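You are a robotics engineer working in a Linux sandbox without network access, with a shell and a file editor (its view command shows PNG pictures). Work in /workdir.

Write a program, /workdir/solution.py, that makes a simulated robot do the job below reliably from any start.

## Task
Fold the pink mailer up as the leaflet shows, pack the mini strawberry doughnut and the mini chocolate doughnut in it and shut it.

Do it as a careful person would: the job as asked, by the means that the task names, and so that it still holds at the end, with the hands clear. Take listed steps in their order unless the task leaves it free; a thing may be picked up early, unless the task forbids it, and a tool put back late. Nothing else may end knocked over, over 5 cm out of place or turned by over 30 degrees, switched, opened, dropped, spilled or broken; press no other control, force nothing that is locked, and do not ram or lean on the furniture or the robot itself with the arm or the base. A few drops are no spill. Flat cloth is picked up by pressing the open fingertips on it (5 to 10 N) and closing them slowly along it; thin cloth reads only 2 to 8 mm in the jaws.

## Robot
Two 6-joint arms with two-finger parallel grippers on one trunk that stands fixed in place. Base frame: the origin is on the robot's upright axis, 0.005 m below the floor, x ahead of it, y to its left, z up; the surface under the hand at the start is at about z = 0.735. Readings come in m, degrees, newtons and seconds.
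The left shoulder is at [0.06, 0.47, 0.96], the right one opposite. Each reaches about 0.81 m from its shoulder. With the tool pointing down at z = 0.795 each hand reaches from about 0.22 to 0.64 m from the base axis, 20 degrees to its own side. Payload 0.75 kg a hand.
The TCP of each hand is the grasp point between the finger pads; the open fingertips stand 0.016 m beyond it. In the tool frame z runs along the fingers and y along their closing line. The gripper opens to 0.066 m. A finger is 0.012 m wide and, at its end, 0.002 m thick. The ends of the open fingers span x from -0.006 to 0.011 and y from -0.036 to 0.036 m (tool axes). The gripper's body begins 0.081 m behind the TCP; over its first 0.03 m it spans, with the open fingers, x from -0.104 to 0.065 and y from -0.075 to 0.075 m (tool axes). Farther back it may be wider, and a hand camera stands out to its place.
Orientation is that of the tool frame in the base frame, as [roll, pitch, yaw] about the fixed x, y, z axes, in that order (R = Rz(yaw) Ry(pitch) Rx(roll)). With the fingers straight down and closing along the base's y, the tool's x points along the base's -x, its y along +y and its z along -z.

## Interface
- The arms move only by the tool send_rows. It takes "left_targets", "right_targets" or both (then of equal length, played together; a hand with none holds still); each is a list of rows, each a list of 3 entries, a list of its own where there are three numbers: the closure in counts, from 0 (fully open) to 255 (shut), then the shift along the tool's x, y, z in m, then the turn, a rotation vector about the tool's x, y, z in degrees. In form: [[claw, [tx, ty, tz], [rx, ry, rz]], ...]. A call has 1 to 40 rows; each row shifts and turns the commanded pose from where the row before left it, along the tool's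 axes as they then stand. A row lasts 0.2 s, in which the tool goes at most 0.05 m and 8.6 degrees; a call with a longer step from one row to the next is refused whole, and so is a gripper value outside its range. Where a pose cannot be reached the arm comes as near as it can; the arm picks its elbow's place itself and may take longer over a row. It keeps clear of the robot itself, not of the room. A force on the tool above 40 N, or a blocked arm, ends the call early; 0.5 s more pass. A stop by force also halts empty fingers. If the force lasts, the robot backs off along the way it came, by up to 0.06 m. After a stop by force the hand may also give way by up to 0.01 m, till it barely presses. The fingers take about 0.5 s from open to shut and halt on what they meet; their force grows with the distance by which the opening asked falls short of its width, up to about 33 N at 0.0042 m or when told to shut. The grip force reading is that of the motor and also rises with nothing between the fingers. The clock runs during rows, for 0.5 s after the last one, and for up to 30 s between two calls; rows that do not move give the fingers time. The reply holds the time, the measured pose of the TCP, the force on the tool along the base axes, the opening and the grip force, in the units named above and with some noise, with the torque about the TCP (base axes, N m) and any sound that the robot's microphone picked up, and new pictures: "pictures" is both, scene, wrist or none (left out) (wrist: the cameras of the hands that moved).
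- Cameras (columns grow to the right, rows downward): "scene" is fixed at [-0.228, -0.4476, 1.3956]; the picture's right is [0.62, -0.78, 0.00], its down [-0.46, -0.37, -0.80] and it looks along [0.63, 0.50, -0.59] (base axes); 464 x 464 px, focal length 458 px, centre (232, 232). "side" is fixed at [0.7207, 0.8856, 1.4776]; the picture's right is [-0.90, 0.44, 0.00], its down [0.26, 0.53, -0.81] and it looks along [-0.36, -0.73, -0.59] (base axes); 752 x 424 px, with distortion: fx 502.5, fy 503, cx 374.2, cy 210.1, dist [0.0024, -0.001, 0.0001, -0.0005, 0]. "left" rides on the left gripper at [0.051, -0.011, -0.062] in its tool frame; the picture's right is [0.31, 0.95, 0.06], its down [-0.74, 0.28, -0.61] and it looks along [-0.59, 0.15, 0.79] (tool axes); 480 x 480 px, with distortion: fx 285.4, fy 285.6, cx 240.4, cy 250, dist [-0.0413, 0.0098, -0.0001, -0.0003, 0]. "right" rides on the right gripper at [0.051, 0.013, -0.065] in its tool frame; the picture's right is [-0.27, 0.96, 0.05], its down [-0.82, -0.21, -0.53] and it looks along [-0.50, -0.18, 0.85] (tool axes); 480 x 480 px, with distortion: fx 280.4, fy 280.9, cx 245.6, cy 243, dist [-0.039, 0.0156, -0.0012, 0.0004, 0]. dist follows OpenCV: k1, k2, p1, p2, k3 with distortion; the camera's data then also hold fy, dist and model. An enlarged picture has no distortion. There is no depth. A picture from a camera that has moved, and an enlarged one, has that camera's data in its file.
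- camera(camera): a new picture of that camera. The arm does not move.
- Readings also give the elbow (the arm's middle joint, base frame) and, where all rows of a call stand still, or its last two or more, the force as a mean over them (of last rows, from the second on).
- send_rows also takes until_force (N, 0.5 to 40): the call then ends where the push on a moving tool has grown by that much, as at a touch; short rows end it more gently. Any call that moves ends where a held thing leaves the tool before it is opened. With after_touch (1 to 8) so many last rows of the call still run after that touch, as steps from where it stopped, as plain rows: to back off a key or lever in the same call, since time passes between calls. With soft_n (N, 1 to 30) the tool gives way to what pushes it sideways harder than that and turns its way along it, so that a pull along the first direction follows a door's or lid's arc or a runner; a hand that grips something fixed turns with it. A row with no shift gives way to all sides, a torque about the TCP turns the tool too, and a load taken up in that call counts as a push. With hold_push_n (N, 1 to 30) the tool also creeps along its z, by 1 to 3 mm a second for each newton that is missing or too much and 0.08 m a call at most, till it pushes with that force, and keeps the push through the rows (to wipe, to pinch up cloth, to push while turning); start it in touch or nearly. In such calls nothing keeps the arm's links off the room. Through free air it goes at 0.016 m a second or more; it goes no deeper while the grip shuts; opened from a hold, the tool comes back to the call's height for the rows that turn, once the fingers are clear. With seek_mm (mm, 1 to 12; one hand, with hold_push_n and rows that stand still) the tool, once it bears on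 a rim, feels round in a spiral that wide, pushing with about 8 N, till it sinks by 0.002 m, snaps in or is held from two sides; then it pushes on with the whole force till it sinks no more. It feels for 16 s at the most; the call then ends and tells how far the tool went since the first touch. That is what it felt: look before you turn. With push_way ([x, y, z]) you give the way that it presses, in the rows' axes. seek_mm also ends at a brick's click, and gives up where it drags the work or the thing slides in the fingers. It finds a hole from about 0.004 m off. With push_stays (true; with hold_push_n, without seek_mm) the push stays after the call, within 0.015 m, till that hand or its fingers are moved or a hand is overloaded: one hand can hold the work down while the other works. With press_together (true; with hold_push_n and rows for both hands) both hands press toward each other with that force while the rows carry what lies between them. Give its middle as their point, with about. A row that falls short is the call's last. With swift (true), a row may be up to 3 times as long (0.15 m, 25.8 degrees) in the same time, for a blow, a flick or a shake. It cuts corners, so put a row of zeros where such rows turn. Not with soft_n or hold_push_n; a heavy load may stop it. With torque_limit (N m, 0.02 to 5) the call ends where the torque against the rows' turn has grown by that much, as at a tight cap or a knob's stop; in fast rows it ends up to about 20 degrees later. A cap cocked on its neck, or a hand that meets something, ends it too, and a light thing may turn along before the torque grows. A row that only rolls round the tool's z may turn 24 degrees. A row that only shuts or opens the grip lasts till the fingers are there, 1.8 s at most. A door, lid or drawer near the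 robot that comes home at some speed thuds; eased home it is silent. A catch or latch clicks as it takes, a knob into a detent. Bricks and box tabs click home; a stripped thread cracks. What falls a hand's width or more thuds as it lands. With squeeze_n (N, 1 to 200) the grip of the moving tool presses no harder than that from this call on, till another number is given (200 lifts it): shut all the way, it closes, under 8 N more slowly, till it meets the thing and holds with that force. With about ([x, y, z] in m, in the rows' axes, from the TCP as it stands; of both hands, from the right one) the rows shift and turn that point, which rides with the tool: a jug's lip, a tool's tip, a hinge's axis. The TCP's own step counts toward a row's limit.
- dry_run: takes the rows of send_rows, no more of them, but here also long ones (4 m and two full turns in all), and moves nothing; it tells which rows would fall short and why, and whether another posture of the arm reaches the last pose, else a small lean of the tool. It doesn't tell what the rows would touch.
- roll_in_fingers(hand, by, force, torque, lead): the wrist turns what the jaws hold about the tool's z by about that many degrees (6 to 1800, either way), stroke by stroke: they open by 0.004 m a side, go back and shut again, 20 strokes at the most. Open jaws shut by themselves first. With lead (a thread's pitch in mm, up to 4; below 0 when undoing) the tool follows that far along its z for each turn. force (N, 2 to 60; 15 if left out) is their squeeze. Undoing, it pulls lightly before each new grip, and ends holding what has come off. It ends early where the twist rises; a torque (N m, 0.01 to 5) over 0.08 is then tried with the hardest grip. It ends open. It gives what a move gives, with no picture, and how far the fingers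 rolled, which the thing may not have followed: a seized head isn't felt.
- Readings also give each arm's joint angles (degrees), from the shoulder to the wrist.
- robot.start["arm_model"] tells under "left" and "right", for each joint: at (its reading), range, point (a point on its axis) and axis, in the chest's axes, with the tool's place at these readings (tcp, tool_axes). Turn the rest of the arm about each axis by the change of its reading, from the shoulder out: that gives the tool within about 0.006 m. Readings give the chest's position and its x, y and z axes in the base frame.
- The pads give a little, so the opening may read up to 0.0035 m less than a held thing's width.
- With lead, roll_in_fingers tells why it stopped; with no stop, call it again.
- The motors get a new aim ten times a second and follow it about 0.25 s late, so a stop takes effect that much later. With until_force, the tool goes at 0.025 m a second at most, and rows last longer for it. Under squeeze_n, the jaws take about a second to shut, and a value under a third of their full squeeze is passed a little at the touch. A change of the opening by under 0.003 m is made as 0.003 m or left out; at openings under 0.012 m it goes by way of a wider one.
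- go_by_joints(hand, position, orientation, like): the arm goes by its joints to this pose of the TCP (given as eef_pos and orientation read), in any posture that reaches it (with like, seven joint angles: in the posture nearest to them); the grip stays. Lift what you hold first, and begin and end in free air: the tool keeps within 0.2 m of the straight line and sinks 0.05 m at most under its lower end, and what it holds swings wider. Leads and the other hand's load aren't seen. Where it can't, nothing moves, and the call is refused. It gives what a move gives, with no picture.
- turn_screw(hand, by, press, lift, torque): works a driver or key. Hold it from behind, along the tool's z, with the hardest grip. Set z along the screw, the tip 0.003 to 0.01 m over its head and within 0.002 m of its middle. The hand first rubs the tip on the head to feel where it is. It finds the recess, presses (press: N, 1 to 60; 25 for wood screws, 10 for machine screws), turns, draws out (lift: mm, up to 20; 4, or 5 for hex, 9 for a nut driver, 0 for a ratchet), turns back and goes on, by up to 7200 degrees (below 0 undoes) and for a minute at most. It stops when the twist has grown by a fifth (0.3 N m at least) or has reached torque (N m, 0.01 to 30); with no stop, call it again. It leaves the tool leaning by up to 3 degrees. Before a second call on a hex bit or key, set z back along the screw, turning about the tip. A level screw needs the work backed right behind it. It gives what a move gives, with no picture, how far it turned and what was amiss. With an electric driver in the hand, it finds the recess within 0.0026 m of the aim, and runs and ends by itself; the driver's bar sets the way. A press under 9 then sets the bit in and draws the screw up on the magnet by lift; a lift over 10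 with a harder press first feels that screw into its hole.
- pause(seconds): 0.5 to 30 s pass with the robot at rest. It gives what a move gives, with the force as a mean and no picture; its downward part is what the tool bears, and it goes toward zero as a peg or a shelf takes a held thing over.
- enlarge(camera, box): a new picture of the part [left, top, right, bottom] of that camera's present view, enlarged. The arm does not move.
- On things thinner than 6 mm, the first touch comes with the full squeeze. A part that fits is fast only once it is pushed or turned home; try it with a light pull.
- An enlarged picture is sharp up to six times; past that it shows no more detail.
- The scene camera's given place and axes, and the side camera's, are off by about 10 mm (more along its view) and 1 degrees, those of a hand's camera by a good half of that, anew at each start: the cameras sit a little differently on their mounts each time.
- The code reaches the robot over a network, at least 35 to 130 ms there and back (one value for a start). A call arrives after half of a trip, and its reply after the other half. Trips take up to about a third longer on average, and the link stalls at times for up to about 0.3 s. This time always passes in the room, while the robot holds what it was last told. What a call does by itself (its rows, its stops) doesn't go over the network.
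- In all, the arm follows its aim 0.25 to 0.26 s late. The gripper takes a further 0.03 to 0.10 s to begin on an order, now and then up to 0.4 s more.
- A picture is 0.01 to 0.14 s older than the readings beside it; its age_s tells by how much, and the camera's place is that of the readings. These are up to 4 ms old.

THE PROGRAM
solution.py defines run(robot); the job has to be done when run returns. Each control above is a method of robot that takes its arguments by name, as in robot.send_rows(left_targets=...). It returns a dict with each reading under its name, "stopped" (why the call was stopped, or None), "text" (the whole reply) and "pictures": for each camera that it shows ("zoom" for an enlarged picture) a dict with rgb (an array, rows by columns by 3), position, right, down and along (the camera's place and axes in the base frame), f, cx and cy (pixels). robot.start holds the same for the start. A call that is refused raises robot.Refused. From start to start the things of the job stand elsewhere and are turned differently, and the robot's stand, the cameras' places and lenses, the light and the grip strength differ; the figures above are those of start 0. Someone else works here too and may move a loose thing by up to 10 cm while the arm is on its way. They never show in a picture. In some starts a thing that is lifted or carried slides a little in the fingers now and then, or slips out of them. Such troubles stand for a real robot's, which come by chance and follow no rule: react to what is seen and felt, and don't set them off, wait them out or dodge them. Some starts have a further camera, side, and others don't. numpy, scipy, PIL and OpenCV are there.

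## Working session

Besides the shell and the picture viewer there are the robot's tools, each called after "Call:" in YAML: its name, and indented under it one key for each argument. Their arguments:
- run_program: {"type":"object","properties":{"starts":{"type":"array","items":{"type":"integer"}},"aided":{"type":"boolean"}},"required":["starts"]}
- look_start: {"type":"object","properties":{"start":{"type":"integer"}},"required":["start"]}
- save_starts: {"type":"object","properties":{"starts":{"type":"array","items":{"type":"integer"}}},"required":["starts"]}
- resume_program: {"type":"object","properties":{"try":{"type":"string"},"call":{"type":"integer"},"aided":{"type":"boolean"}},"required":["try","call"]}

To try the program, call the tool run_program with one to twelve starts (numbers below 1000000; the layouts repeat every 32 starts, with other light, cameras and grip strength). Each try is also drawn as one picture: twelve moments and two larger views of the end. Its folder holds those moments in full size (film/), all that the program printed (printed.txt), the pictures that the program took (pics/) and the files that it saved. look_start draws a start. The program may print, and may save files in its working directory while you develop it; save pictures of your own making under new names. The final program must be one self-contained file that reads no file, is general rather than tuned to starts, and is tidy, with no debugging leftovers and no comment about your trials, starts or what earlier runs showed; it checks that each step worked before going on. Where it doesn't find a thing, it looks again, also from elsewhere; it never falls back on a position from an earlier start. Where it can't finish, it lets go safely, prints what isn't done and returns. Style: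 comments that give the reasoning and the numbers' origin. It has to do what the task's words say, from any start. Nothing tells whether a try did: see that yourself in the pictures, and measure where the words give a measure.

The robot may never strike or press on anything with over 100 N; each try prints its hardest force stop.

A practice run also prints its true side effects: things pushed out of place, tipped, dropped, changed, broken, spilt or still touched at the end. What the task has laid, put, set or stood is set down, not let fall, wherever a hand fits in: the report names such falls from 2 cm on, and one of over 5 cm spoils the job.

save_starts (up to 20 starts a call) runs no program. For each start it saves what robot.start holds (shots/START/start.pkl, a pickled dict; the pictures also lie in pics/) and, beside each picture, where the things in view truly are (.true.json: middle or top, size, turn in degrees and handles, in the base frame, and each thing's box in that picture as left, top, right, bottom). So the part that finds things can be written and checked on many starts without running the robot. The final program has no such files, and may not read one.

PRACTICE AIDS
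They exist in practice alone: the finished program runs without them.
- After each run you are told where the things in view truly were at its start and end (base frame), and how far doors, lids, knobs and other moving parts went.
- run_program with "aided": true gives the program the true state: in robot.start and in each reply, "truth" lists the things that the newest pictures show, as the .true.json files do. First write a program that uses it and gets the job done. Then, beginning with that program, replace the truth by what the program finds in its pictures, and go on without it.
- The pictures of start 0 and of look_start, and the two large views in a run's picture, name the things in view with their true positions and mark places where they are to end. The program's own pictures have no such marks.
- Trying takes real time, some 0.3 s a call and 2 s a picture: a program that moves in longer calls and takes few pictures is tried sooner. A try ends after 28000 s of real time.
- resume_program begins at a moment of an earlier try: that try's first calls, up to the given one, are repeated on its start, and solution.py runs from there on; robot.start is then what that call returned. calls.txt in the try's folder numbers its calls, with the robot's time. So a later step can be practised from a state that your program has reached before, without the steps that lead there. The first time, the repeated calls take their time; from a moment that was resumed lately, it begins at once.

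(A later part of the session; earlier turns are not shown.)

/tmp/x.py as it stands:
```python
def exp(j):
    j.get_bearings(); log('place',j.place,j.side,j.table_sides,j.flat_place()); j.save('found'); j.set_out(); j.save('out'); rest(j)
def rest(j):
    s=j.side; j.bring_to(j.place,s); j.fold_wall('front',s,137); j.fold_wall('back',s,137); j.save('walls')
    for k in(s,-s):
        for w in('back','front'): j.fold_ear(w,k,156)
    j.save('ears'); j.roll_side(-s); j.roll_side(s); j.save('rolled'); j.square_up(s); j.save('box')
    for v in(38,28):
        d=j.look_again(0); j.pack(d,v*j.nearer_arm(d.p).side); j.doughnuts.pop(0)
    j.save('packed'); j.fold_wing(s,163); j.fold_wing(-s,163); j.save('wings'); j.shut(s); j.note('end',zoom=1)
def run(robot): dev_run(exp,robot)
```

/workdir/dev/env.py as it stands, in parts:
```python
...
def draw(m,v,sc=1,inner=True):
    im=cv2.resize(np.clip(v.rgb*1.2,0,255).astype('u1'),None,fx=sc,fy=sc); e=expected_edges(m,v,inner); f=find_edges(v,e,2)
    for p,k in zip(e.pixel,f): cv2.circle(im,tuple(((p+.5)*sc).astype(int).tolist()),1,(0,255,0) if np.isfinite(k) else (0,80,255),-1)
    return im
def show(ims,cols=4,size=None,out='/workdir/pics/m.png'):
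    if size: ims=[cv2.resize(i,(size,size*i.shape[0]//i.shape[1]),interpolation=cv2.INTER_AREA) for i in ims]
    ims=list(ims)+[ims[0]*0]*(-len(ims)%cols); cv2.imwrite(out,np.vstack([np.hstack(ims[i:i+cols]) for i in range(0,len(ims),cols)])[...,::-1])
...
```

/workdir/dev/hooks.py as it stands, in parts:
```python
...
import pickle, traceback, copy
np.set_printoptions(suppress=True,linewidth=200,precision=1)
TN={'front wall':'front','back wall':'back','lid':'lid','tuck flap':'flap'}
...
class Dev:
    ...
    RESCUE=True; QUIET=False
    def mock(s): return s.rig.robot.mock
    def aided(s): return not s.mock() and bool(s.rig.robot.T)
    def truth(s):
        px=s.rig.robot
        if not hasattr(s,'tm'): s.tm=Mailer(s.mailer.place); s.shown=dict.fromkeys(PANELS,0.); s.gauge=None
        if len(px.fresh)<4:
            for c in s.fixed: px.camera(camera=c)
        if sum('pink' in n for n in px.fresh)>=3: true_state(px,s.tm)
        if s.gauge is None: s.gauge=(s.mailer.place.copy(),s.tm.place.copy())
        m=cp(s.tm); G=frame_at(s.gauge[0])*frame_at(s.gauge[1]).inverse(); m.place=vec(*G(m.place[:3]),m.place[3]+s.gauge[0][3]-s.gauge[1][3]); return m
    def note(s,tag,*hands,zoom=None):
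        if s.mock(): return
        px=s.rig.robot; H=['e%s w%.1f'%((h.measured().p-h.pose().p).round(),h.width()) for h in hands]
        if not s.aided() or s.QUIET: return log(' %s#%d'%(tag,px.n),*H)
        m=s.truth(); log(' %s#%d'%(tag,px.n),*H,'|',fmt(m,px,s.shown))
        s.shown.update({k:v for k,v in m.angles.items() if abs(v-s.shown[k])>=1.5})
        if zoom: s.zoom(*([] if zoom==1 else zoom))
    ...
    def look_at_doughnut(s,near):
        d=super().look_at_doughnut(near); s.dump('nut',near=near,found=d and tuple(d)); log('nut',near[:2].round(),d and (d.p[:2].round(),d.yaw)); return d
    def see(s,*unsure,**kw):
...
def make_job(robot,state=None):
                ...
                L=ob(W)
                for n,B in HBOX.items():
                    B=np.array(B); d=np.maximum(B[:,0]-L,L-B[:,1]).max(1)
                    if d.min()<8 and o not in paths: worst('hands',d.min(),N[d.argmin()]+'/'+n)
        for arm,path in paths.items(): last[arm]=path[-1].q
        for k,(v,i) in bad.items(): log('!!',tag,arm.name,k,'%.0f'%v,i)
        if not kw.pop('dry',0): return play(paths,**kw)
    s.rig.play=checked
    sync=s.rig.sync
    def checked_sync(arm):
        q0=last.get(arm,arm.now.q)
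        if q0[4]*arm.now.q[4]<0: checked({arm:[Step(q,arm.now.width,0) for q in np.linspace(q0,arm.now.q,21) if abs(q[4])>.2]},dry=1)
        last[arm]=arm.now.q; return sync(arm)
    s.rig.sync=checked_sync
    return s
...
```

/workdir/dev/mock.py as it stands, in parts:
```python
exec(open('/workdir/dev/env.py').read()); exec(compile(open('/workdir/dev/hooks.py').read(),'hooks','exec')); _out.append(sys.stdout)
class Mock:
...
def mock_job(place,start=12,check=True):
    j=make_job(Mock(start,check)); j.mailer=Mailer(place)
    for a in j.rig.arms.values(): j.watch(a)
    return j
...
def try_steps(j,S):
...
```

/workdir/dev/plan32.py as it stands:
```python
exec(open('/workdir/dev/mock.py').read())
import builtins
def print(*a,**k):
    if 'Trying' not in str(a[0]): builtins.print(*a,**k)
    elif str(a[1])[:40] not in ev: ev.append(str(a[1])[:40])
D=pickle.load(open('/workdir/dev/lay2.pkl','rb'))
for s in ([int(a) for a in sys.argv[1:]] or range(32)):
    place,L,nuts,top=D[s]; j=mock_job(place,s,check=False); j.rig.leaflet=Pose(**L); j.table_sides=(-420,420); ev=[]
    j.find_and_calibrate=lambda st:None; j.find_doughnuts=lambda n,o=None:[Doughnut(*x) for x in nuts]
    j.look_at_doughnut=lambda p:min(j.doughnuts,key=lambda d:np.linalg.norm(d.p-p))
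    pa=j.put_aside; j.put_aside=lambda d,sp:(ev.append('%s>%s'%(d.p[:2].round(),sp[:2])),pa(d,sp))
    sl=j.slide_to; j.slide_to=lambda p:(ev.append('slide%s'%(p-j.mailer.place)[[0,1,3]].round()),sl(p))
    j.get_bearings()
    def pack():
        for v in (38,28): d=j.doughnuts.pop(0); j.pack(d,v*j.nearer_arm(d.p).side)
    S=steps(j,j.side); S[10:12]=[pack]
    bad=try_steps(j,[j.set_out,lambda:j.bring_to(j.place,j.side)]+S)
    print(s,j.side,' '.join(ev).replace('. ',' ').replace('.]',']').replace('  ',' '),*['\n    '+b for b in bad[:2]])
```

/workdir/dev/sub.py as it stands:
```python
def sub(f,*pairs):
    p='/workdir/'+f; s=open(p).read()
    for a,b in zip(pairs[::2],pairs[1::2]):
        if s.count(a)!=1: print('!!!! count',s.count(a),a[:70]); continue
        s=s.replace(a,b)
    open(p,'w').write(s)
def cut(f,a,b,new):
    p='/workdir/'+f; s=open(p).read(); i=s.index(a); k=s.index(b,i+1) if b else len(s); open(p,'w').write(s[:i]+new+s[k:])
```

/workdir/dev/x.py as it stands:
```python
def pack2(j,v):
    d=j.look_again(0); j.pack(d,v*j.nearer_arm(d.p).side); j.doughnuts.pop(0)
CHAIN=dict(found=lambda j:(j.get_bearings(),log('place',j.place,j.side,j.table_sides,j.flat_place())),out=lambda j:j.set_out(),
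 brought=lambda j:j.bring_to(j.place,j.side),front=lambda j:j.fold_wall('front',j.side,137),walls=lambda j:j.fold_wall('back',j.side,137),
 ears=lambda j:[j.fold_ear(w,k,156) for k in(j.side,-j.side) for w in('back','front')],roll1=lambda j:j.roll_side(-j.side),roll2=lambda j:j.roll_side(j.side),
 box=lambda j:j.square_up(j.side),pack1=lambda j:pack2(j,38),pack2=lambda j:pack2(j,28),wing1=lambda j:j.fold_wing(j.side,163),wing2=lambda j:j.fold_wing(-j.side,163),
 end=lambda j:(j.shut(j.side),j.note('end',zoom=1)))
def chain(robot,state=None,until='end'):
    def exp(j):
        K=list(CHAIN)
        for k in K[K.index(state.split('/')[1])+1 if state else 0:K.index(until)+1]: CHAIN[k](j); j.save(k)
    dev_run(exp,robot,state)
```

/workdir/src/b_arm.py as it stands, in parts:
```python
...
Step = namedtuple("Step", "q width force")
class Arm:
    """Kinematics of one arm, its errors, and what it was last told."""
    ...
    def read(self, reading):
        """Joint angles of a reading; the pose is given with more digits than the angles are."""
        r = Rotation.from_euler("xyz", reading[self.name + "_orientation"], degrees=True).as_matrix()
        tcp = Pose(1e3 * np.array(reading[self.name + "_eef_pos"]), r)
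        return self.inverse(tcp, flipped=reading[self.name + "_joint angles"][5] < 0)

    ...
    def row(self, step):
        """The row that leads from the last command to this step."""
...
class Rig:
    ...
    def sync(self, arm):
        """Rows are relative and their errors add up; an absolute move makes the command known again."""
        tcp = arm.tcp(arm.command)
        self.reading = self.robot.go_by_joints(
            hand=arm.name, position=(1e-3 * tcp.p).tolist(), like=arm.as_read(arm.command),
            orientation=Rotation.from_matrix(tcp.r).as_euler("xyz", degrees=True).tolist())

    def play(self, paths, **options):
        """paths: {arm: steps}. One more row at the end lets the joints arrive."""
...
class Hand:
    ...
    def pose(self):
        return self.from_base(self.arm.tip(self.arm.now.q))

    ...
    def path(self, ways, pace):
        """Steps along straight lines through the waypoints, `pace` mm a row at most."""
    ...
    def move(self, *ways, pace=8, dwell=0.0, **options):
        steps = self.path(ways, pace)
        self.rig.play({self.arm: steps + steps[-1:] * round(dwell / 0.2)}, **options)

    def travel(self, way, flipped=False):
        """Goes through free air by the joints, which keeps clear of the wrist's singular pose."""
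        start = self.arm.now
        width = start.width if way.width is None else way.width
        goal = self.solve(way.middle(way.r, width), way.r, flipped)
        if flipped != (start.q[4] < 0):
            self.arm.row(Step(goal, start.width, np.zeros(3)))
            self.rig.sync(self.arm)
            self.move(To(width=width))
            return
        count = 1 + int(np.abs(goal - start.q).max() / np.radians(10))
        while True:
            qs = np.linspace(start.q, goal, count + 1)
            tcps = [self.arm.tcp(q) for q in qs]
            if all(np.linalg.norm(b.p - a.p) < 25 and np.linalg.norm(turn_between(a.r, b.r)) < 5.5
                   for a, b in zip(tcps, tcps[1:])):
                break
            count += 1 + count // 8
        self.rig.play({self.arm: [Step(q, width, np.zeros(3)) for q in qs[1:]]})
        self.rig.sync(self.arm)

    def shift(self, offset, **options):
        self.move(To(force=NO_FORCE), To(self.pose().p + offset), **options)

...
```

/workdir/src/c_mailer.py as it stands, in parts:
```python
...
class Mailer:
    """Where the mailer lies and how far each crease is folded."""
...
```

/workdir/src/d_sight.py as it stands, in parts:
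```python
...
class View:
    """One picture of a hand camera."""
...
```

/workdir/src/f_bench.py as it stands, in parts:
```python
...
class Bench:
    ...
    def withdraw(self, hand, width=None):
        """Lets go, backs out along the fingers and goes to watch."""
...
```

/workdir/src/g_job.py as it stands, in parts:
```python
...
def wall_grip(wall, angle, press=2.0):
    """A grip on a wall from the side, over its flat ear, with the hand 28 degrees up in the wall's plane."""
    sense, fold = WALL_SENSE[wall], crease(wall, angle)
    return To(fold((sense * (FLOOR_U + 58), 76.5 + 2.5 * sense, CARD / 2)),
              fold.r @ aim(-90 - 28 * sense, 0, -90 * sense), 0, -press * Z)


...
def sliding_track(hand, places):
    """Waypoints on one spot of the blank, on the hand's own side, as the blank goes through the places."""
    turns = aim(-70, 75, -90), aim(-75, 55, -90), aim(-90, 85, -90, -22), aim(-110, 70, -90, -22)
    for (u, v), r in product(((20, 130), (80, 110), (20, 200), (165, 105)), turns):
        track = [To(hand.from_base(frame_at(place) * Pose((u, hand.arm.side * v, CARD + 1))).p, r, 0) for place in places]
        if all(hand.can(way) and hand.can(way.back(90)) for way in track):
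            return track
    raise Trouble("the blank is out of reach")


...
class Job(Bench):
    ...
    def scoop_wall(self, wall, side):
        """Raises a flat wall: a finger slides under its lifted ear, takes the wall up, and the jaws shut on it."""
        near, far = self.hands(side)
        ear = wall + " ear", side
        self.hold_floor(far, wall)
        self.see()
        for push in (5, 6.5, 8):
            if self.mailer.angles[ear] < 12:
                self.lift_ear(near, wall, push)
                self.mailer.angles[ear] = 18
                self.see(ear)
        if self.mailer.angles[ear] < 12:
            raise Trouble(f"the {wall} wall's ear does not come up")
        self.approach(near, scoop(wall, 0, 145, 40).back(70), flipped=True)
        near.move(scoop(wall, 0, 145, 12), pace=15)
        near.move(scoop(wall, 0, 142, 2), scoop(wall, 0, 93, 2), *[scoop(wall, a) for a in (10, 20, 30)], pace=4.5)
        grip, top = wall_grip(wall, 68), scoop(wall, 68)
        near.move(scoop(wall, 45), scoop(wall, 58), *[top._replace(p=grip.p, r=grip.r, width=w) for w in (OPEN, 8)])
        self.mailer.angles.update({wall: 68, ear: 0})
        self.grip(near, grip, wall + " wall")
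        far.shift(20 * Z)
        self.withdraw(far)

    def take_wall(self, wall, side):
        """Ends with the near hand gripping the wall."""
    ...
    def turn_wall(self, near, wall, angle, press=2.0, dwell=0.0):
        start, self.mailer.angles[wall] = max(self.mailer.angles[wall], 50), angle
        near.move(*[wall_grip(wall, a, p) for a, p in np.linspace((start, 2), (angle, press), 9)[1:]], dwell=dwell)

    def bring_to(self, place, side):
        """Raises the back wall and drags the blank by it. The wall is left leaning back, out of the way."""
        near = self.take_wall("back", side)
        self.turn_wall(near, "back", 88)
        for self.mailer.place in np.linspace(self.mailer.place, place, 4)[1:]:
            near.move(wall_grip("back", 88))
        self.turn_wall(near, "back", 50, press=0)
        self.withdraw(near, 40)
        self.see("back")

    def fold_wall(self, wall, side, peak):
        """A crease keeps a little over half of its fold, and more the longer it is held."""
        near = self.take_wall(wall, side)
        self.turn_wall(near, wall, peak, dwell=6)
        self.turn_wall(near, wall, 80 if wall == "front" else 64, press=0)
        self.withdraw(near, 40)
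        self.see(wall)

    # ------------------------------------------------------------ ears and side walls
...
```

Call:
resume_program:
  try: "054_start25"
  call: 106
  aided: true

```text
start 25: the program ran to its end; ended at 547 s after 218 calls; force stops 0; side effects: none; picture: runs/055_start25/film.png
truly, at the start (base frame, m): pink mailer middle [0.289, -0.044, 0.735], turned -125.0 degrees; mini strawberry doughnut middle [0.447, -0.284, 0.748], turned -93.0 degrees; pink mailer inside top [0.293, -0.047, 0.737], turned -125.0 degrees; mini chocolate doughnut middle [0.452, 0.17, 0.748], turned -166.0 degrees; pink mailer right lid wing middle [0.361, -0.226, 0.735], turned to 0.0 degrees (shut 90.0, open 0.0); pink mailer right back ear middle [0.292, -0.182, 0.735], turned to 0.0 degrees (shut 90.0, open 0.0); pink mailer lid middle [0.424, -0.139, 0.735], turned to -0.0 degrees (shut 90.0, open 0.0); pink mailer back wall middle [0.357, -0.092, 0.735], turned to -0.0 degrees (shut 90.0, open 0.0); pink mailer tuck flap middle [0.487, -0.184, 0.735], turned to -0.0 degrees (shut 90.0, open 0.0); pink mailer right outer wall middle [0.215, -0.15, 0.735], turned to -0.0 degrees (shut 90.0, open 0.0); pink mailer left front ear middle [0.287, 0.093, 0.735], turned to -0.0 degrees (shut 90.0, open 0.0); pink mailer right wall top middle [0.193, -0.182, 0.735], turned to -0.0 degrees (shut 90.0, open 0.0); pink mailer front wall middle [0.222, 0.003, 0.735], turned to 0.0 degrees (shut 90.0, open 0.0); pink mailer left outer wall middle [0.364, 0.061, 0.735], turned to -0.0 degrees (shut 90.0, open 0.0); pink mailer left lid wing middle [0.485, -0.05, 0.735], turned to 0.0 degrees (shut 90.0, open 0.0); pink mailer right inner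 wall middle [0.171, -0.213, 0.735], turned to -0.0 degrees (shut 90.0, open 0.0)
truly, at the end (base frame, m): pink mailer middle [0.334, -0.037, 0.756], turned -86.0 degrees; mini strawberry doughnut middle [0.504, -0.297, 0.748], turned -89.0 degrees; pink mailer inside top [0.338, -0.037, 0.756], turned -86.0 degrees; mini chocolate doughnut middle [0.499, 0.173, 0.748], turned -168.0 degrees; pink mailer right back ear middle [0.415, -0.142, 0.748], turned to 11.7 degrees (shut 90.0, open 0.0); pink mailer right lid wing middle [0.496, -0.135, 0.762], turned to -0.9 degrees (shut 90.0, open 0.0); pink mailer right outer wall middle [0.342, -0.166, 0.756], turned to 0.2 degrees (shut 90.0, open 0.0); pink mailer back wall middle [0.411, -0.032, 0.744], turned to 39.0 degrees (shut 90.0, open 0.0); pink mailer lid middle [0.49, -0.027, 0.763], turned to -0.5 degrees (shut 90.0, open 0.0); pink mailer right wall top middle [0.345, -0.205, 0.756], turned to 1.2 degrees (shut 90.0, open 0.0); pink mailer right front ear middle [0.308, -0.15, 0.809], turned to 9.6 degrees (shut 90.0, open 0.0); pink mailer right inner wall middle [0.348, -0.242, 0.757], turned to 0.1 degrees (shut 90.0, open 0.0); pink mailer front wall middle [0.297, -0.039, 0.811], turned to 75.0 degrees (shut 90.0, open 0.0); pink mailer tuck flap middle [0.565, -0.022, 0.78], turned to -0.0 degrees (shut 90.0, open 0.0); pink mailer left back ear middle [0.402, 0.078, 0.744], turned to 0.0 degrees (shut 90.0, open 0.0); pink mailer left lid wing middle [0.482, 0.081, 0.762], turned to -0.0 degrees (shut 90.0, open 0.0)
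truly, parts that move: pink mailer right lid wing turns from 90 (shut) to 0 (open) degrees: 0 at the start, -0.9 to 0.1 on the way, -0.9 at the end; pink mailer right back ear turns from 90 (shut) to 0 (open) degrees: 0 at the start, 0 to 59.1 on the way, 11.7 at the end; pink mailer lid turns from 90 (shut) to 0 (open) degrees: -0 at the start, -0.8 to -0 on the way, -0.5 at the end; pink mailer back wall turns from 90 (shut) to 0 (open) degrees: -0 at the start, -0 to 85 on the way, 39 at the end; pink mailer tuck flap turns from 90 (shut) to 0 (open) degrees: -0 at the start, -0 to -0 on the way, -0 at the end; pink mailer right outer wall turns from 90 (shut) to 0 (open) degrees: -0 at the start, -0 to 1.9 on the way, 0.2 at the end; pink mailer left front ear turns from 90 (shut) to 0 (open) degrees: -0 at the start, -1.2 to -0 on the way, -1.2 at the end; pink mailer right wall top turns from 90 (shut) to 0 (open) degrees: -0 at the start, -0 to 1.3 on the way, 1.2 at the end
```

```bash
cd /workdir && sed -i "s/^np.set_printoptions(suppress=True,linewidth=200,precision=1)/np.set_printoptions(suppress=True,linewidth=200,precision=1,legacy='1.25')/" dev/hooks.py; dev/last
```

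```text
/workdir/runs/055_start25
nut [456 168] (array([455., 168]), np.float64(273.0))
 picked#119 e[-1 -2 -1] w52.5 | (291.1 -44.6 -35.4) 
nut [500 170] (array([502., 171]), np.float64(270.0))
nut [449 -286] (array([448., -285]), np.float64(0.0))
 picked#152 e[-3 -0 -2] w50.9 | (291.0 -44.7 -35.4) 
nut [500 -300] (array([506., -297]), np.float64(0.0))
slide#174 0.93 (291.1 -44.7 -35.4) ERR 
 slid#185 e[0 2 -1] w0.0 e[-2 1 1] w0.0 | (295.2 -21.4 -9.3) 
slide_to#199 0.94 (296.2 -21.2 -9.2) ERR 
slide#201 0.91 (296.2 -21.2 -9.2) ERR 
 slid#212 e[1 2 -1] w0.0 e[-3 1 -1] w0.0 | (290.7 -18.1 -4.7) 
slide_to#226 0.93 (291.8 -17.4 -4.6) ERR 
set_out#228 0.95 (291.8 -17.4 -4.6) ERR 
SAVED out 228
scoop_wall#233 0.92 (291.9 -17.5 -4.6) ERR 
scoop_wall#244 0.91 (291.9 -17.4 -4.6) Rbe=27 ERR 
bring_to#270 0.93 (354.9 -8.4 2.1) Rbe=12 ERR Rbe-6
SAVED brought 270
scoop_wall#275 0.77 (354.8 -8.6 2.2) back=41 ERR 
scoop_wall#286 0.79 (354.8 -8.3 2.1) Rfe=28 ERR Rfe-9
fold_wall#320 0.24 (335.9 -38.5 2.8) tilt25 Rfe=10 ERR [18.1 30.6 -0.6] Rfe-10
 RESCUED
SAVED front 320
grip:1088 < take_wall:1163 < fold_wall:1182 < <lambda>:1744 < exp:1751 Trouble('the grip on the back wall missed')
```

```bash
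cd /workdir && cat >> dev/env.py <<'E'
def mk_mailer(d):
    if d is None: return None
    m=Mailer(d['place']); m.angles=dict(d['angles']); return m
def load(path):
    D=pickle.load(open(path if path[0]=='/' else '/workdir/runs/'+path+'.pkl','rb')); A={}
    for k,a in D['arms'].items(): A[k]=Arm.__new__(Arm); A[k].__dict__.update(a,now=Step(*a['now']))
    D['arms']=A; D['raw']=D['views']; D['views']=[View(A[s],r) for s,r in D['views']]
    for k in('prior','truth','result'): D[k]=mk_mailer(D.get(k))
    return D
E
cat > dev/v.py <<'E'
exec(open('/workdir/dev/env.py').read())
# v.py run which(truth/result/prior/none) n n n
run=sorted(glob.glob('/workdir/runs/%s*'%sys.argv[1]))[-1]; ims=[]
for n in sys.argv[3:]:
    D=load(glob.glob('%s/*_%04d.pkl'%(run,int(n)))[0])
    for v in D['views'][:2]:
        im=draw(D[sys.argv[2]],v) if sys.argv[2]!='none' else np.clip(v.rgb*1.2,0,255).astype('u1'); cv2.putText(im,n,(5,25),0,.8,(255,255,0),2); ims.append(im)
show(ims,min(len(ims),4 if len(ims)!=6 else 3),400 if len(ims)>2 else 480)
E
python3 dev/v.py 055 truth 270 286 320; sed -n '305,322p' runs/055_start25/calls.txt | cut -c1-100
```

```text
305 515.2 s go_by_joints
306 516.4 s send_rows
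307 516.4 s camera
308 516.5 s camera
309 519.6 s send_rows
310 520.4 s go_by_joints
311 520.5 s camera
312 522.5 s send_rows
313 523.2 s go_by_joints
314 523.3 s camera
315 528.4 s send_rows
316 529.2 s go_by_joints
317 529.2 s camera
318 532.2 s send_rows
319 533.0 s go_by_joints
320 533.1 s camera
321 540.4 s go_by_joints
322 541.4 s send_rows
```

View /workdir/pics/m.png

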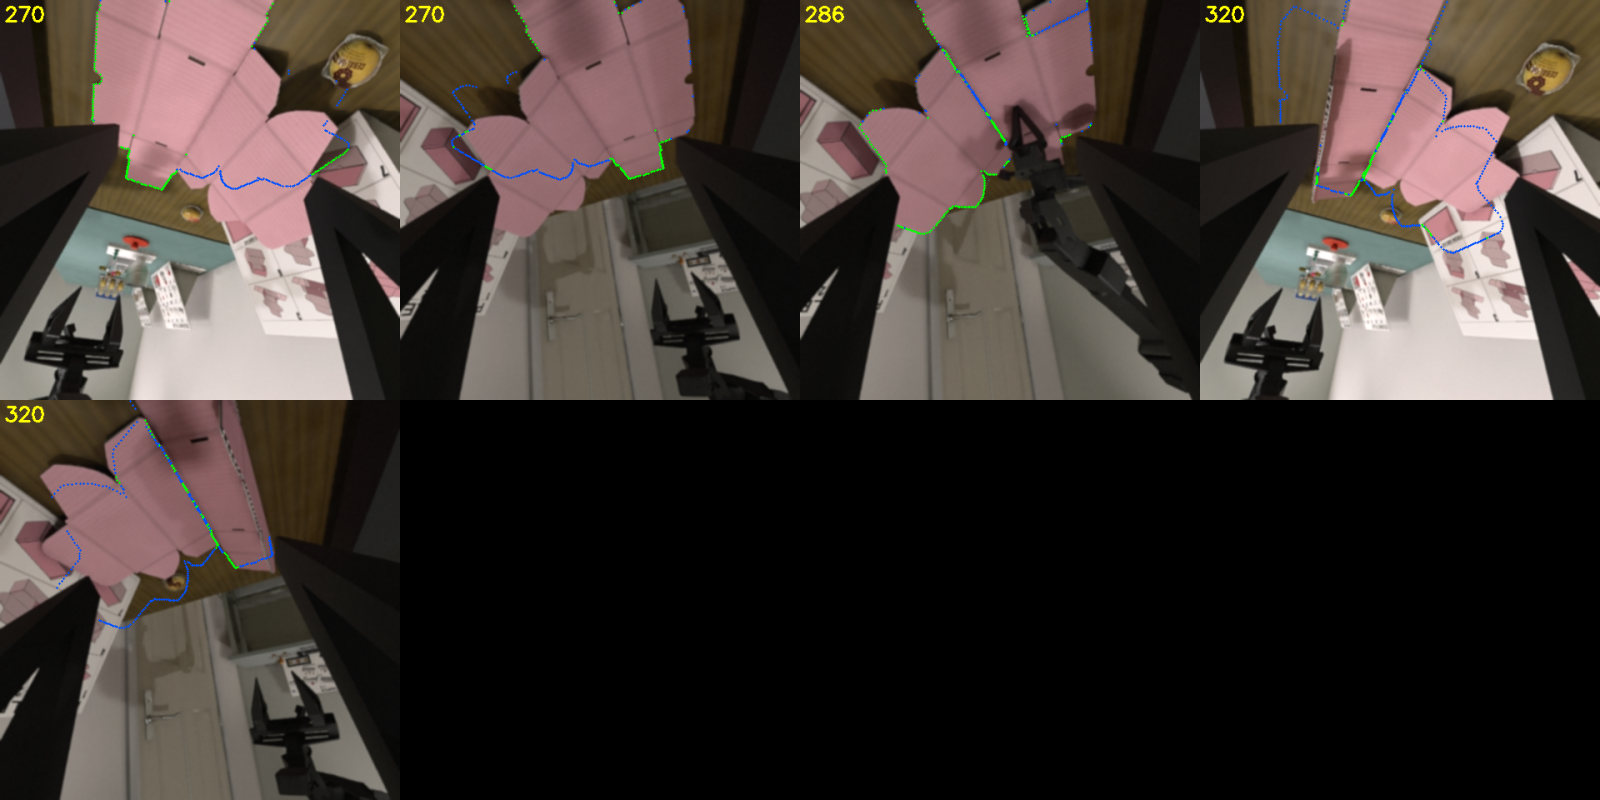

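```bash
cd /workdir && for d in runs/052* runs/055*; do echo $d $(ls -l --time-style=+%T $d/pics | awk '{print $6}' | sort | sed -n '2p;$p') $(ls $d/pics/*.png | wc -l) $(stat -c '%w %y' $d | cut -c12-19,48-55); done; ls -l --time-style=+%T runs/055*/*.pkl | awk '{print $6,$7}' | sort | sed 's/runs.055_start25.//' | tr '\n' ' '; df -h /workdir | tail -1; du -sh runs/055*; cat > /tmp/b.py <<'E'
exec(open('/workdir/dev/mock.py').read())
for b in(54,58,62,66):
    j=mock_job((354,0,735,0)); A=j.mailer.angles; print(b)
    try_steps(j,[lambda:A.update(back=b),lambda:j.fold_wall('front',1,137)])
E
python3 /tmp/b.py
```

```text
runs/052_start13 00:00:00 00:00:00 38 03:46:1503:48:17
runs/052_start16 00:00:00 00:00:00 36 03:46:1403:48:12
runs/052_start23 00:00:00 00:00:00 38 03:46:1403:48:18
runs/052_start31 00:00:00 00:00:00 38 03:46:1403:48:19
runs/055_start25 00:00:00 00:00:00 38 04:12:2004:21:03
04:13:49 nut_0112.pkl 04:14:14 nut_0137.pkl 04:14:23 nut_0145.pkl 04:14:48 nut_0170.pkl 04:14:51 see_0174.pkl 04:15:44 see_0199.pkl 04:15:45 see_0201.pkl 04:16:26 see_0226.pkl 04:16:27 out.pkl 04:16:27 see_0228.pkl 04:16:34 see_0233.pkl 04:17:04 see_0244.pkl 04:18:19 brought.pkl 04:18:19 see_0270.pkl 04:18:26 see_0275.pkl 04:18:55 see_0286.pkl 04:20:44 front.pkl 04:20:44 see_0320.pkl /dev/vda        252G  2.6G   79G   4% /
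45M	runs/055_start25
54
!! scoop_wall:117 left platform 14 brk
!! turn_wall:139 left table 3 rail
58
!! scoop_wall:117 left platform 14 brk
!! turn_wall:139 left table 3 rail
!! turn_wall:139 left card 4 Lw/brk
62
!! scoop_wall:117 left platform 14 brk
!! turn_wall:139 left table 3 rail
!! turn_wall:139 left card 0 Lw/brk
66
!! scoop_wall:117 left platform 14 brk
!! turn_wall:139 left table 3 rail
!! turn_wall:139 left card 1 Lw/brk
```

```bash
cd /workdir && cat > /tmp/e.py <<'E'
exec(open('/workdir/dev/sub.py').read())
sub('src/g_job.py','((20, 130), (80, 110), (20, 200), (165, 105))','((20, 190), (20, 130), (80, 110), (165, 105))',
'''        """Raises the back wall and drags the blank by it. The wall is left leaning back, out of the way."""
        near = self.take_wall("back", side)
        self.turn_wall(near, "back", 88)
''','''        """Raises the back wall and drags the blank by it.

        The wall is left at about 50 degrees: steeper, the lid is in the hand's way at the front wall,
        and below 40 its weight tips the blank over.
        """
        near = self.take_wall("back", side)
        self.turn_wall(near, "back", peak)
        self.note('up', near)
''','def bring_to(self, place, side):','def bring_to(self, place, side, peak):','''wall_grip("back", 88))
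        self.turn_wall(near, "back", 50, press=0)
''','''wall_grip("back", peak))
        self.note('dragged', near)
        self.turn_wall(near, "back", 54, press=0)
        self.note('down', near)
''','''        far.shift(20 * Z)
        self.withdraw(far)

    def take''','''        self.note('gripped', near, far)
        far.shift(20 * Z)
        self.withdraw(far)
        self.note('free', near)

    def take''','''dwell=6)
        self.turn_wall(near, wall, 80 if wall == "front" else 64, press=0)
''','''dwell=6)
        self.note('peak', near)
        self.turn_wall(near, wall, 80 if wall == "front" else 64, press=0)
        self.note('down', near)
''')
sub('dev/x.py','j.bring_to(j.place,j.side)','j.bring_to(j.place,j.side,101)')
sub('dev/plan32.py','j.bring_to(j.place,j.side)','j.bring_to(j.place,j.side,101)')
sub('dev/hooks.py','''        if len(px.fresh)<4:
            for c in s.fixed: px.camera(camera=c)''','''        for c in s.fixed:
            if sum('pink' in n for n in px.fresh)<17: px.camera(camera=c)''',"d and (d.p[:2].round(),d.yaw)","d and np.r_[d.p[:2],d.yaw].round()")
E
python3 /tmp/e.py; dev/go "'055_start25/out'"
```

```text
(no output)
```

Call:
resume_program:
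  try: "055_start25"
  call: 228
  aided: true

```text
start 25: the program ran to its end; ended at 462 s after 79 calls; force stops 0; side effects: gift is still touched; picture: runs/056_start25/film.png
truly, at the start (base frame, m): pink mailer middle [0.289, -0.044, 0.735], turned -125.0 degrees; mini strawberry doughnut middle [0.447, -0.284, 0.748], turned -93.0 degrees; pink mailer inside top [0.293, -0.047, 0.737], turned -125.0 degrees; mini chocolate doughnut middle [0.452, 0.17, 0.748], turned -166.0 degrees; pink mailer right lid wing middle [0.361, -0.226, 0.735], turned to 0.0 degrees (shut 90.0, open 0.0); pink mailer right back ear middle [0.292, -0.182, 0.735], turned to 0.0 degrees (shut 90.0, open 0.0); pink mailer lid middle [0.424, -0.139, 0.735], turned to -0.0 degrees (shut 90.0, open 0.0); pink mailer back wall middle [0.357, -0.092, 0.735], turned to -0.0 degrees (shut 90.0, open 0.0); pink mailer tuck flap middle [0.487, -0.184, 0.735], turned to -0.0 degrees (shut 90.0, open 0.0); pink mailer right outer wall middle [0.215, -0.15, 0.735], turned to -0.0 degrees (shut 90.0, open 0.0); pink mailer left front ear middle [0.287, 0.093, 0.735], turned to -0.0 degrees (shut 90.0, open 0.0); pink mailer right wall top middle [0.193, -0.182, 0.735], turned to -0.0 degrees (shut 90.0, open 0.0); pink mailer front wall middle [0.222, 0.003, 0.735], turned to 0.0 degrees (shut 90.0, open 0.0); pink mailer left outer wall middle [0.364, 0.061, 0.735], turned to -0.0 degrees (shut 90.0, open 0.0); pink mailer left lid wing middle [0.485, -0.05, 0.735], turned to 0.0 degrees (shut 90.0, open 0.0); pink mailer right inner wall middle [0.171, -0.213, 0.735], turned to -0.0 degrees (shut 90.0, open 0.0)
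truly, at the end (base frame, m): pink mailer middle [0.354, -0.02, 0.735], turned -90.0 degrees; mini strawberry doughnut middle [0.504, -0.297, 0.748], turned -89.0 degrees; pink mailer inside top [0.358, -0.02, 0.737], turned -90.0 degrees; mini chocolate doughnut middle [0.499, 0.173, 0.748], turned -168.0 degrees; pink mailer back wall middle [0.424, -0.019, 0.763], turned to 49.8 degrees (shut 90.0, open 0.0); pink mailer front wall middle [0.271, -0.02, 0.735], turned to 0.0 degrees (shut 90.0, open 0.0); pink mailer left outer wall middle [0.353, 0.109, 0.735], turned to 0.0 degrees (shut 90.0, open 0.0); pink mailer left back ear middle [0.422, 0.092, 0.761], turned to 0.0 degrees (shut 90.0, open 0.0); pink mailer left front ear middle [0.272, 0.091, 0.735], turned to 0.0 degrees (shut 90.0, open 0.0); pink mailer right back ear middle [0.42, -0.129, 0.764], turned to 14.1 degrees (shut 90.0, open 0.0); pink mailer right outer wall middle [0.354, -0.149, 0.736], turned to 0.4 degrees (shut 90.0, open 0.0); pink mailer right front ear middle [0.273, -0.128, 0.745], turned to 28.8 degrees (shut 90.0, open 0.0); pink mailer lid middle [0.477, -0.019, 0.825], turned to -0.1 degrees (shut 90.0, open 0.0); pink mailer left wall top middle [0.353, 0.148, 0.735], turned to 0.1 degrees (shut 90.0, open 0.0); pink mailer left lid wing middle [0.475, 0.089, 0.824], turned to 0.0 degrees (shut 90.0, open 0.0); pink mailer right wall top middle [0.354, -0.187, 0.736], turned to 0.1 degrees (shut 90.0, open 0.0)
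truly, parts that move: pink mailer right lid wing turns from 90 (shut) to 0 (open) degrees: 0 at the start, 0 to 0 on the way, 0 at the end; pink mailer right back ear turns from 90 (shut) to 0 (open) degrees: 0 at the start, 0 to 58.1 on the way, 14.1 at the end; pink mailer lid turns from 90 (shut) to 0 (open) degrees: -0 at the start, -0.9 to -0 on the way, -0.1 at the end; pink mailer back wall turns from 90 (shut) to 0 (open) degrees: -0 at the start, -0 to 98.8 on the way, 49.8 at the end; pink mailer tuck flap turns from 90 (shut) to 0 (open) degrees: -0 at the start, -0 to -0 on the way, -0 at the end; pink mailer right outer wall turns from 90 (shut) to 0 (open) degrees: -0 at the start, -0 to 0.5 on the way, 0.4 at the end; pink mailer left front ear turns from 90 (shut) to 0 (open) degrees: -0 at the start, -0 to -0 on the way, 0 at the end; pink mailer right wall top turns from 90 (shut) to 0 (open) degrees: -0 at the start, -0 to 0.1 on the way, 0.1 at the end
```

```bash
cd /workdir; dev/last
```

```text
/workdir/runs/056_start25
scoop_wall#235 0.91 (291.9 -17.5 -4.6) ERR 
scoop_wall#248 0.81 (292.0 -17.2 -4.4) Rbe=27 ERR 
 gripped#256 e[-2 -1 -1] w2.6 e[-2 1 -0] w0.0 | (290.3 -17.9 -5.6) back=66 Rbe=5
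 free#264 e[-1 -0 -1] w2.6 | (289.5 -18.5 -5.1) 
 up#267 e[-0 -0 0] w2.6 | (289.2 -19.4 -4.8) back=98
 dragged#272 e[-1 -1 0] w2.2 | (349.3 -19.4 0.8) Rbe=8
 down#275 e[0 -0 0] w1.9 | (355.1 -20.1 -0.1) back=54
bring_to#286 0.89 (354.8 -19.9 0.1) Rbe=14 ERR Rbe-11
SAVED brought 286
scoop_wall#293 0.82 (355.3 -20.2 0.1) back=50 ERR [-1.3 1 0.2]
scoop_wall#306 0.80 (355.4 -20.2 -0.1) Rfe=29 ERR [-1.6 1.5 0.1] Rfe-11 Rbe-4
_answer:54 < call:68 < g:1614 < sync:222 < travel:345 < approach:977 < scoop_wall:1144 < take_wall:1160 < fold_wall:1191 < <lambda>:1755 < exp:1762 Refused('it found no way there; nothing moved')
```

```bash
cd /workdir && cat > /tmp/e.py <<'E'
exec(open('/workdir/dev/sub.py').read())
cut('src/b_arm.py','        if flipped != (start.q[4] < 0):','        count = 1 + int(','')
sub('src/b_arm.py','''        self.rig.play({self.arm: [Step(q, width, np.zeros(3)) for q in qs[1:]]})
        self.rig.sync(self.arm)
''','''        steps = [Step(q, width, np.zeros(3)) for q in qs[1:]]
        if flipped != (start.q[4] < 0):
            # Rows cannot tell the two bends of the wrist apart, so the straight wrist is passed by an absolute move.
            self.rig.play({self.arm: [start] + [step for step in steps if step.q[4] * np.sign(goal[4]) < -0.2]})
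            steps = [step for step in steps if step.q[4] * np.sign(goal[4]) > 0.2] or steps[-1:]
            self.arm.row(steps[0])
            self.rig.sync(self.arm)
        self.rig.play({self.arm: steps})
        self.rig.sync(self.arm)
''','"""Goes through free air by the joints, which keeps clear of the wrist\'s singular pose."""','"""Goes through free air, with all joints turning evenly."""')
cut('dev/hooks.py','    sync=s.rig.sync','    return s\ndef dev_run','')
E
python3 /tmp/e.py; cat > /tmp/b.py <<'E'
exec(open('/workdir/dev/mock.py').read())
j=mock_job((354,0,735,0)); A=j.mailer.angles; A.update(back=50)
print(try_steps(j,steps(j,1)),j.rig.robot.rows)
E
python3 /tmp/b.py | sort | uniq -c | cut -c1-150;  dev/go "'056_start25/brought'"
```

```text
      1 !! pack:339 left card 2 Lw/brk
      1 !! scoop_wall:117 left platform 14 brk
      1 !! square_up:270 left card 3 Lw/rail
      2 !! turn_wall:141 left table 3 rail
      1 [] 3332
```

Call:
resume_program:
  try: "056_start25"
  call: 286
  aided: true

```text
start 25: the program ran to its end; ended at 1090 s after 351 calls; force stops 0; side effects: gift front is still touched; gift back is still touched; gift right side is still touched; gift left side is still touched; mini strawberry is still touched; gift lid is still touched; picture: runs/057_start25/film.png
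truly, at the start (base frame, m): pink mailer middle [0.289, -0.044, 0.735], turned -125.0 degrees; mini strawberry doughnut middle [0.447, -0.284, 0.748], turned -93.0 degrees; pink mailer inside top [0.293, -0.047, 0.737], turned -125.0 degrees; mini chocolate doughnut middle [0.452, 0.17, 0.748], turned -166.0 degrees; pink mailer right lid wing middle [0.361, -0.226, 0.735], turned to 0.0 degrees (shut 90.0, open 0.0); pink mailer right back ear middle [0.292, -0.182, 0.735], turned to 0.0 degrees (shut 90.0, open 0.0); pink mailer lid middle [0.424, -0.139, 0.735], turned to -0.0 degrees (shut 90.0, open 0.0); pink mailer back wall middle [0.357, -0.092, 0.735], turned to -0.0 degrees (shut 90.0, open 0.0); pink mailer tuck flap middle [0.487, -0.184, 0.735], turned to -0.0 degrees (shut 90.0, open 0.0); pink mailer right outer wall middle [0.215, -0.15, 0.735], turned to -0.0 degrees (shut 90.0, open 0.0); pink mailer left front ear middle [0.287, 0.093, 0.735], turned to -0.0 degrees (shut 90.0, open 0.0); pink mailer right wall top middle [0.193, -0.182, 0.735], turned to -0.0 degrees (shut 90.0, open 0.0); pink mailer front wall middle [0.222, 0.003, 0.735], turned to 0.0 degrees (shut 90.0, open 0.0); pink mailer left outer wall middle [0.364, 0.061, 0.735], turned to -0.0 degrees (shut 90.0, open 0.0); pink mailer left lid wing middle [0.485, -0.05, 0.735], turned to 0.0 degrees (shut 90.0, open 0.0); pink mailer right inner wall middle [0.171, -0.213, 0.735], turned to -0.0 degrees (shut 90.0, open 0.0)
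truly, at the end (base frame, m): pink mailer middle [0.257, -0.079, 0.766], turned -90.0 degrees; mini strawberry doughnut middle [0.285, -0.157, 0.843], turned 23.0 degrees; pink mailer inside top [0.259, -0.079, 0.769], turned -90.0 degrees; mini chocolate doughnut middle [0.363, 0.032, 0.759], turned 95.0 degrees; pink mailer right inner wall middle [0.234, -0.165, 0.793], turned to 85.1 degrees (shut 90.0, open 0.0); pink mailer right outer wall middle [0.234, -0.173, 0.793], turned to 89.6 degrees (shut 90.0, open 0.0); pink mailer right wall top middle [0.211, -0.169, 0.82], turned to 94.3 degrees (shut 90.0, open 0.0); pink mailer right lid wing middle [0.215, -0.187, 0.882], turned to 1.4 degrees (shut 90.0, open 0.0); pink mailer back wall middle [0.269, -0.079, 0.823], turned to 91.1 degrees (shut 90.0, open 0.0); pink mailer lid middle [0.214, -0.079, 0.883], turned to 2.0 degrees (shut 90.0, open 0.0); pink mailer front wall middle [0.198, -0.079, 0.762], turned to 90.4 degrees (shut 90.0, open 0.0); pink mailer tuck flap middle [0.161, -0.079, 0.939], turned to 0.3 degrees (shut 90.0, open 0.0); pink mailer left inner wall middle [0.233, 0.007, 0.794], turned to 98.4 degrees (shut 90.0, open 0.0); pink mailer left wall top middle [0.21, 0.011, 0.82], turned to 81.0 degrees (shut 90.0, open 0.0); pink mailer left outer wall middle [0.234, 0.015, 0.793], turned to 89.7 degrees (shut 90.0, open 0.0); pink mailer left lid wing middle [0.215, 0.029, 0.882], turned to 0.8 degrees (shut 90.0, open 0.0)
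truly, parts that move: pink mailer right lid wing turns from 90 (shut) to 0 (open) degrees: 0 at the start, -0.9 to 5 on the way, 1.4 at the end; pink mailer right back ear turns from 90 (shut) to 0 (open) degrees: 0 at the start, -2.7 to 154.2 on the way, 89.4 at the end; pink mailer lid turns from 90 (shut) to 0 (open) degrees: -0 at the start, -1.6 to 11.8 on the way, 2 at the end; pink mailer back wall turns from 90 (shut) to 0 (open) degrees: -0 at the start, -0 to 136.5 on the way, 91.1 at the end; pink mailer tuck flap turns from 90 (shut) to 0 (open) degrees: -0 at the start, -0 to 0.3 on the way, 0.3 at the end; pink mailer right outer wall turns from 90 (shut) to 0 (open) degrees: -0 at the start, -0 to 90.4 on the way, 89.6 at the end; pink mailer left front ear turns from 90 (shut) to 0 (open) degrees: -0 at the start, -0.9 to 166.6 on the way, 90 at the end; pink mailer right wall top turns from 90 (shut) to 0 (open) degrees: -0 at the start, -0 to 98.5 on the way, 94.3 at the end
```

```bash
cd /workdir; dev/last
```

```text
/workdir/runs/057_start25
scoop_wall#293 0.82 (355.3 -20.2 0.1) back=50 ERR 
scoop_wall#306 0.78 (355.4 -20.2 0.1) Rfe=29 ERR [-1.8 1.1 -0] Rfe-11 Rbe-4 Ro+4
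 gripped#316 e[2 2 -2] w2.6 e[1 1 -0] w0.0 | (357.4 -20.5 1.3) front=65 Rfe=7
 free#324 e[1 2 -2] w2.6 | (357.1 -20.6 0.9) 
 peak#328 e[3 0 1] w2.6 | (357.4 -19.6 1.1) front=135 back=48 Rfe=-0
 down#331 e[1 1 1] w2.6 | (355.1 -20.0 0.3) tilt1 front=79 Rfe=8
fold_wall#342 0.84 (355.1 -19.9 0.2) Rfe=10 ERR Rfe-7
SAVED front 342
 peak#352 e[1 0 -0] w2.2 | (354.0 -20.5 1.3) front=76 back=136 Lbe=-3 Rbe=-3
 down#355 e[1 -0 -0] w2.2 | (361.6 -17.9 -1.2) tilt5 back=70 Rbe=-0
fold_wall#366 0.85 (358.2 -17.7 -0.2) Rbe=8 ERR 
SAVED walls 366
hold_front#374 0.69 (358.7 -18.3 0.3) front=87 ERR [-1.5 1.2 -0.1]
fold_ear#392 0.66 (358.5 -18.0 -0.1) back=65 Lbe=-1 Rbe=90 ERR [-1.2 0.7 0.2]
fold_ear#410 0.78 (358.5 -17.9 -0.1) Rfe=94 ERR Lo+4
hold_front#419 0.85 (358.4 -18.0 -0.1) ERR 
hold_front#427 0.85 (359.5 -17.2 -0.1) ERR 
fold_ear#445 0.89 (359.5 -17.6 0.1) Lbe=90 ERR 
fold_ear#463 0.86 (362.1 -19.5 -1.4) Lfe=98 ERR Rbe-4
SAVED ears 463
 rolled#473 e[2 3 1] w37.8 | (362.1 -21.0 -0.8) Lfe=93 Lo=90 Lt=99 Li=61
 >>#475 stopped in row 9 (left hand): the held thing left the tool; the commanded pose is now the measured one
 pinch#479 e[-0 0 -0] w8.3 | (362.1 -20.6 -0.8) Lfe=90 Lt=72 Li=108
 >>#480 heard: click
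 tilt#482 e[4 2 2] w15.4 | (364.3 -22.0 -1.9) tilt1 Lt=81 Li=99
roll_side#492 0.82 (361.2 -21.1 -0.1) ERR Lfe+10
SAVED roll1 492
hold_front#501 0.79 (363.0 -17.9 -0.7) ERR 
hold_front#509 0.79 (361.0 -17.4 -0.5) tilt1 ERR [1 3.3 -0.1] Lo-6
 RESCUED
 rolled#519 e[3 1 -0] w39.7 | (363.7 -13.7 0.2) front=89 Rfe=90 Ro=89 Rt=98 Ri=61
 pinch#524 e[2 -2 1] w8.3 | (363.1 -15.4 -0.2) Rt=75 Ri=106
 >>#525 heard: click
 tilt#527 e[4 1 1] w16.3 | (364.4 -15.1 0.1) Rt=81 Ri=99
roll_side#537 0.82 (364.0 -15.7 -0.0) tilt1 ERR [0.8 1.7 0.4] Lo-6
SAVED roll2 537
 squared#545 e[-9 -3 -5] w0.0 | (356.9 -20.1 -3.1) tilt4 front=91 back=91
 let go#555 | (357.3 -19.7 -3.0) tilt3 
square_up#564 0.74 (358.6 -19.7 -2.4) ERR Lo-6 Ro-7
square_up#588 0.79 (366.4 -23.9 -2.2) Lw=-2 Rt=95 Ri=84 ERR 
SAVED box 588
nut [502 171] [502 170 270]
 picked#601 e[-1 0 -2] w53.4 | (365.9 -23.9 -2.2) lid=-2
 in#608 e[1 -11 33] w53.4 | (277.2 -117.5 18.9) lid=11 Lw=1
pack#620 0.69 (261.1 -129.2 25.9) lid=1 ERR [3.4 5.5 -3.8]
 RESCUED
SAVED pack1 620
nut [506 -297] [506 -298 3]
 picked#633 e[-2 0 -2] w50.9 | (261.1 -129.3 25.8) 
solve:301 < path:327 < move:335 < pack:1372 < pack2:1749 < <lambda>:1753 < exp:1758 Trouble('the right hand has no room at [271 -155 754]')
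```

```bash
cd /workdir && sed -n 339p src/g_job.py; ls runs/057_start25/pics | grep png | tail -22 | tr '\n' ' '; python3 dev/v.py 057 result 564 588
```

```text
        hand.travel(To((-10, 250, 25), turn(Z, 15) @ aim(-90, 90, 90, 15)))
611_left.png 612_right.png 613_scene.png 614_side.png 636_left.png 637_right.png 638_scene.png 639_side.png 642_left.png 645_left.png 651_scene.png 652_side.png 658_scene.png 659_side.png 668_left.png 669_right.png 670_scene.png 671_side.png 674_right.png 677_right.png 683_scene.png 684_side.png 
```

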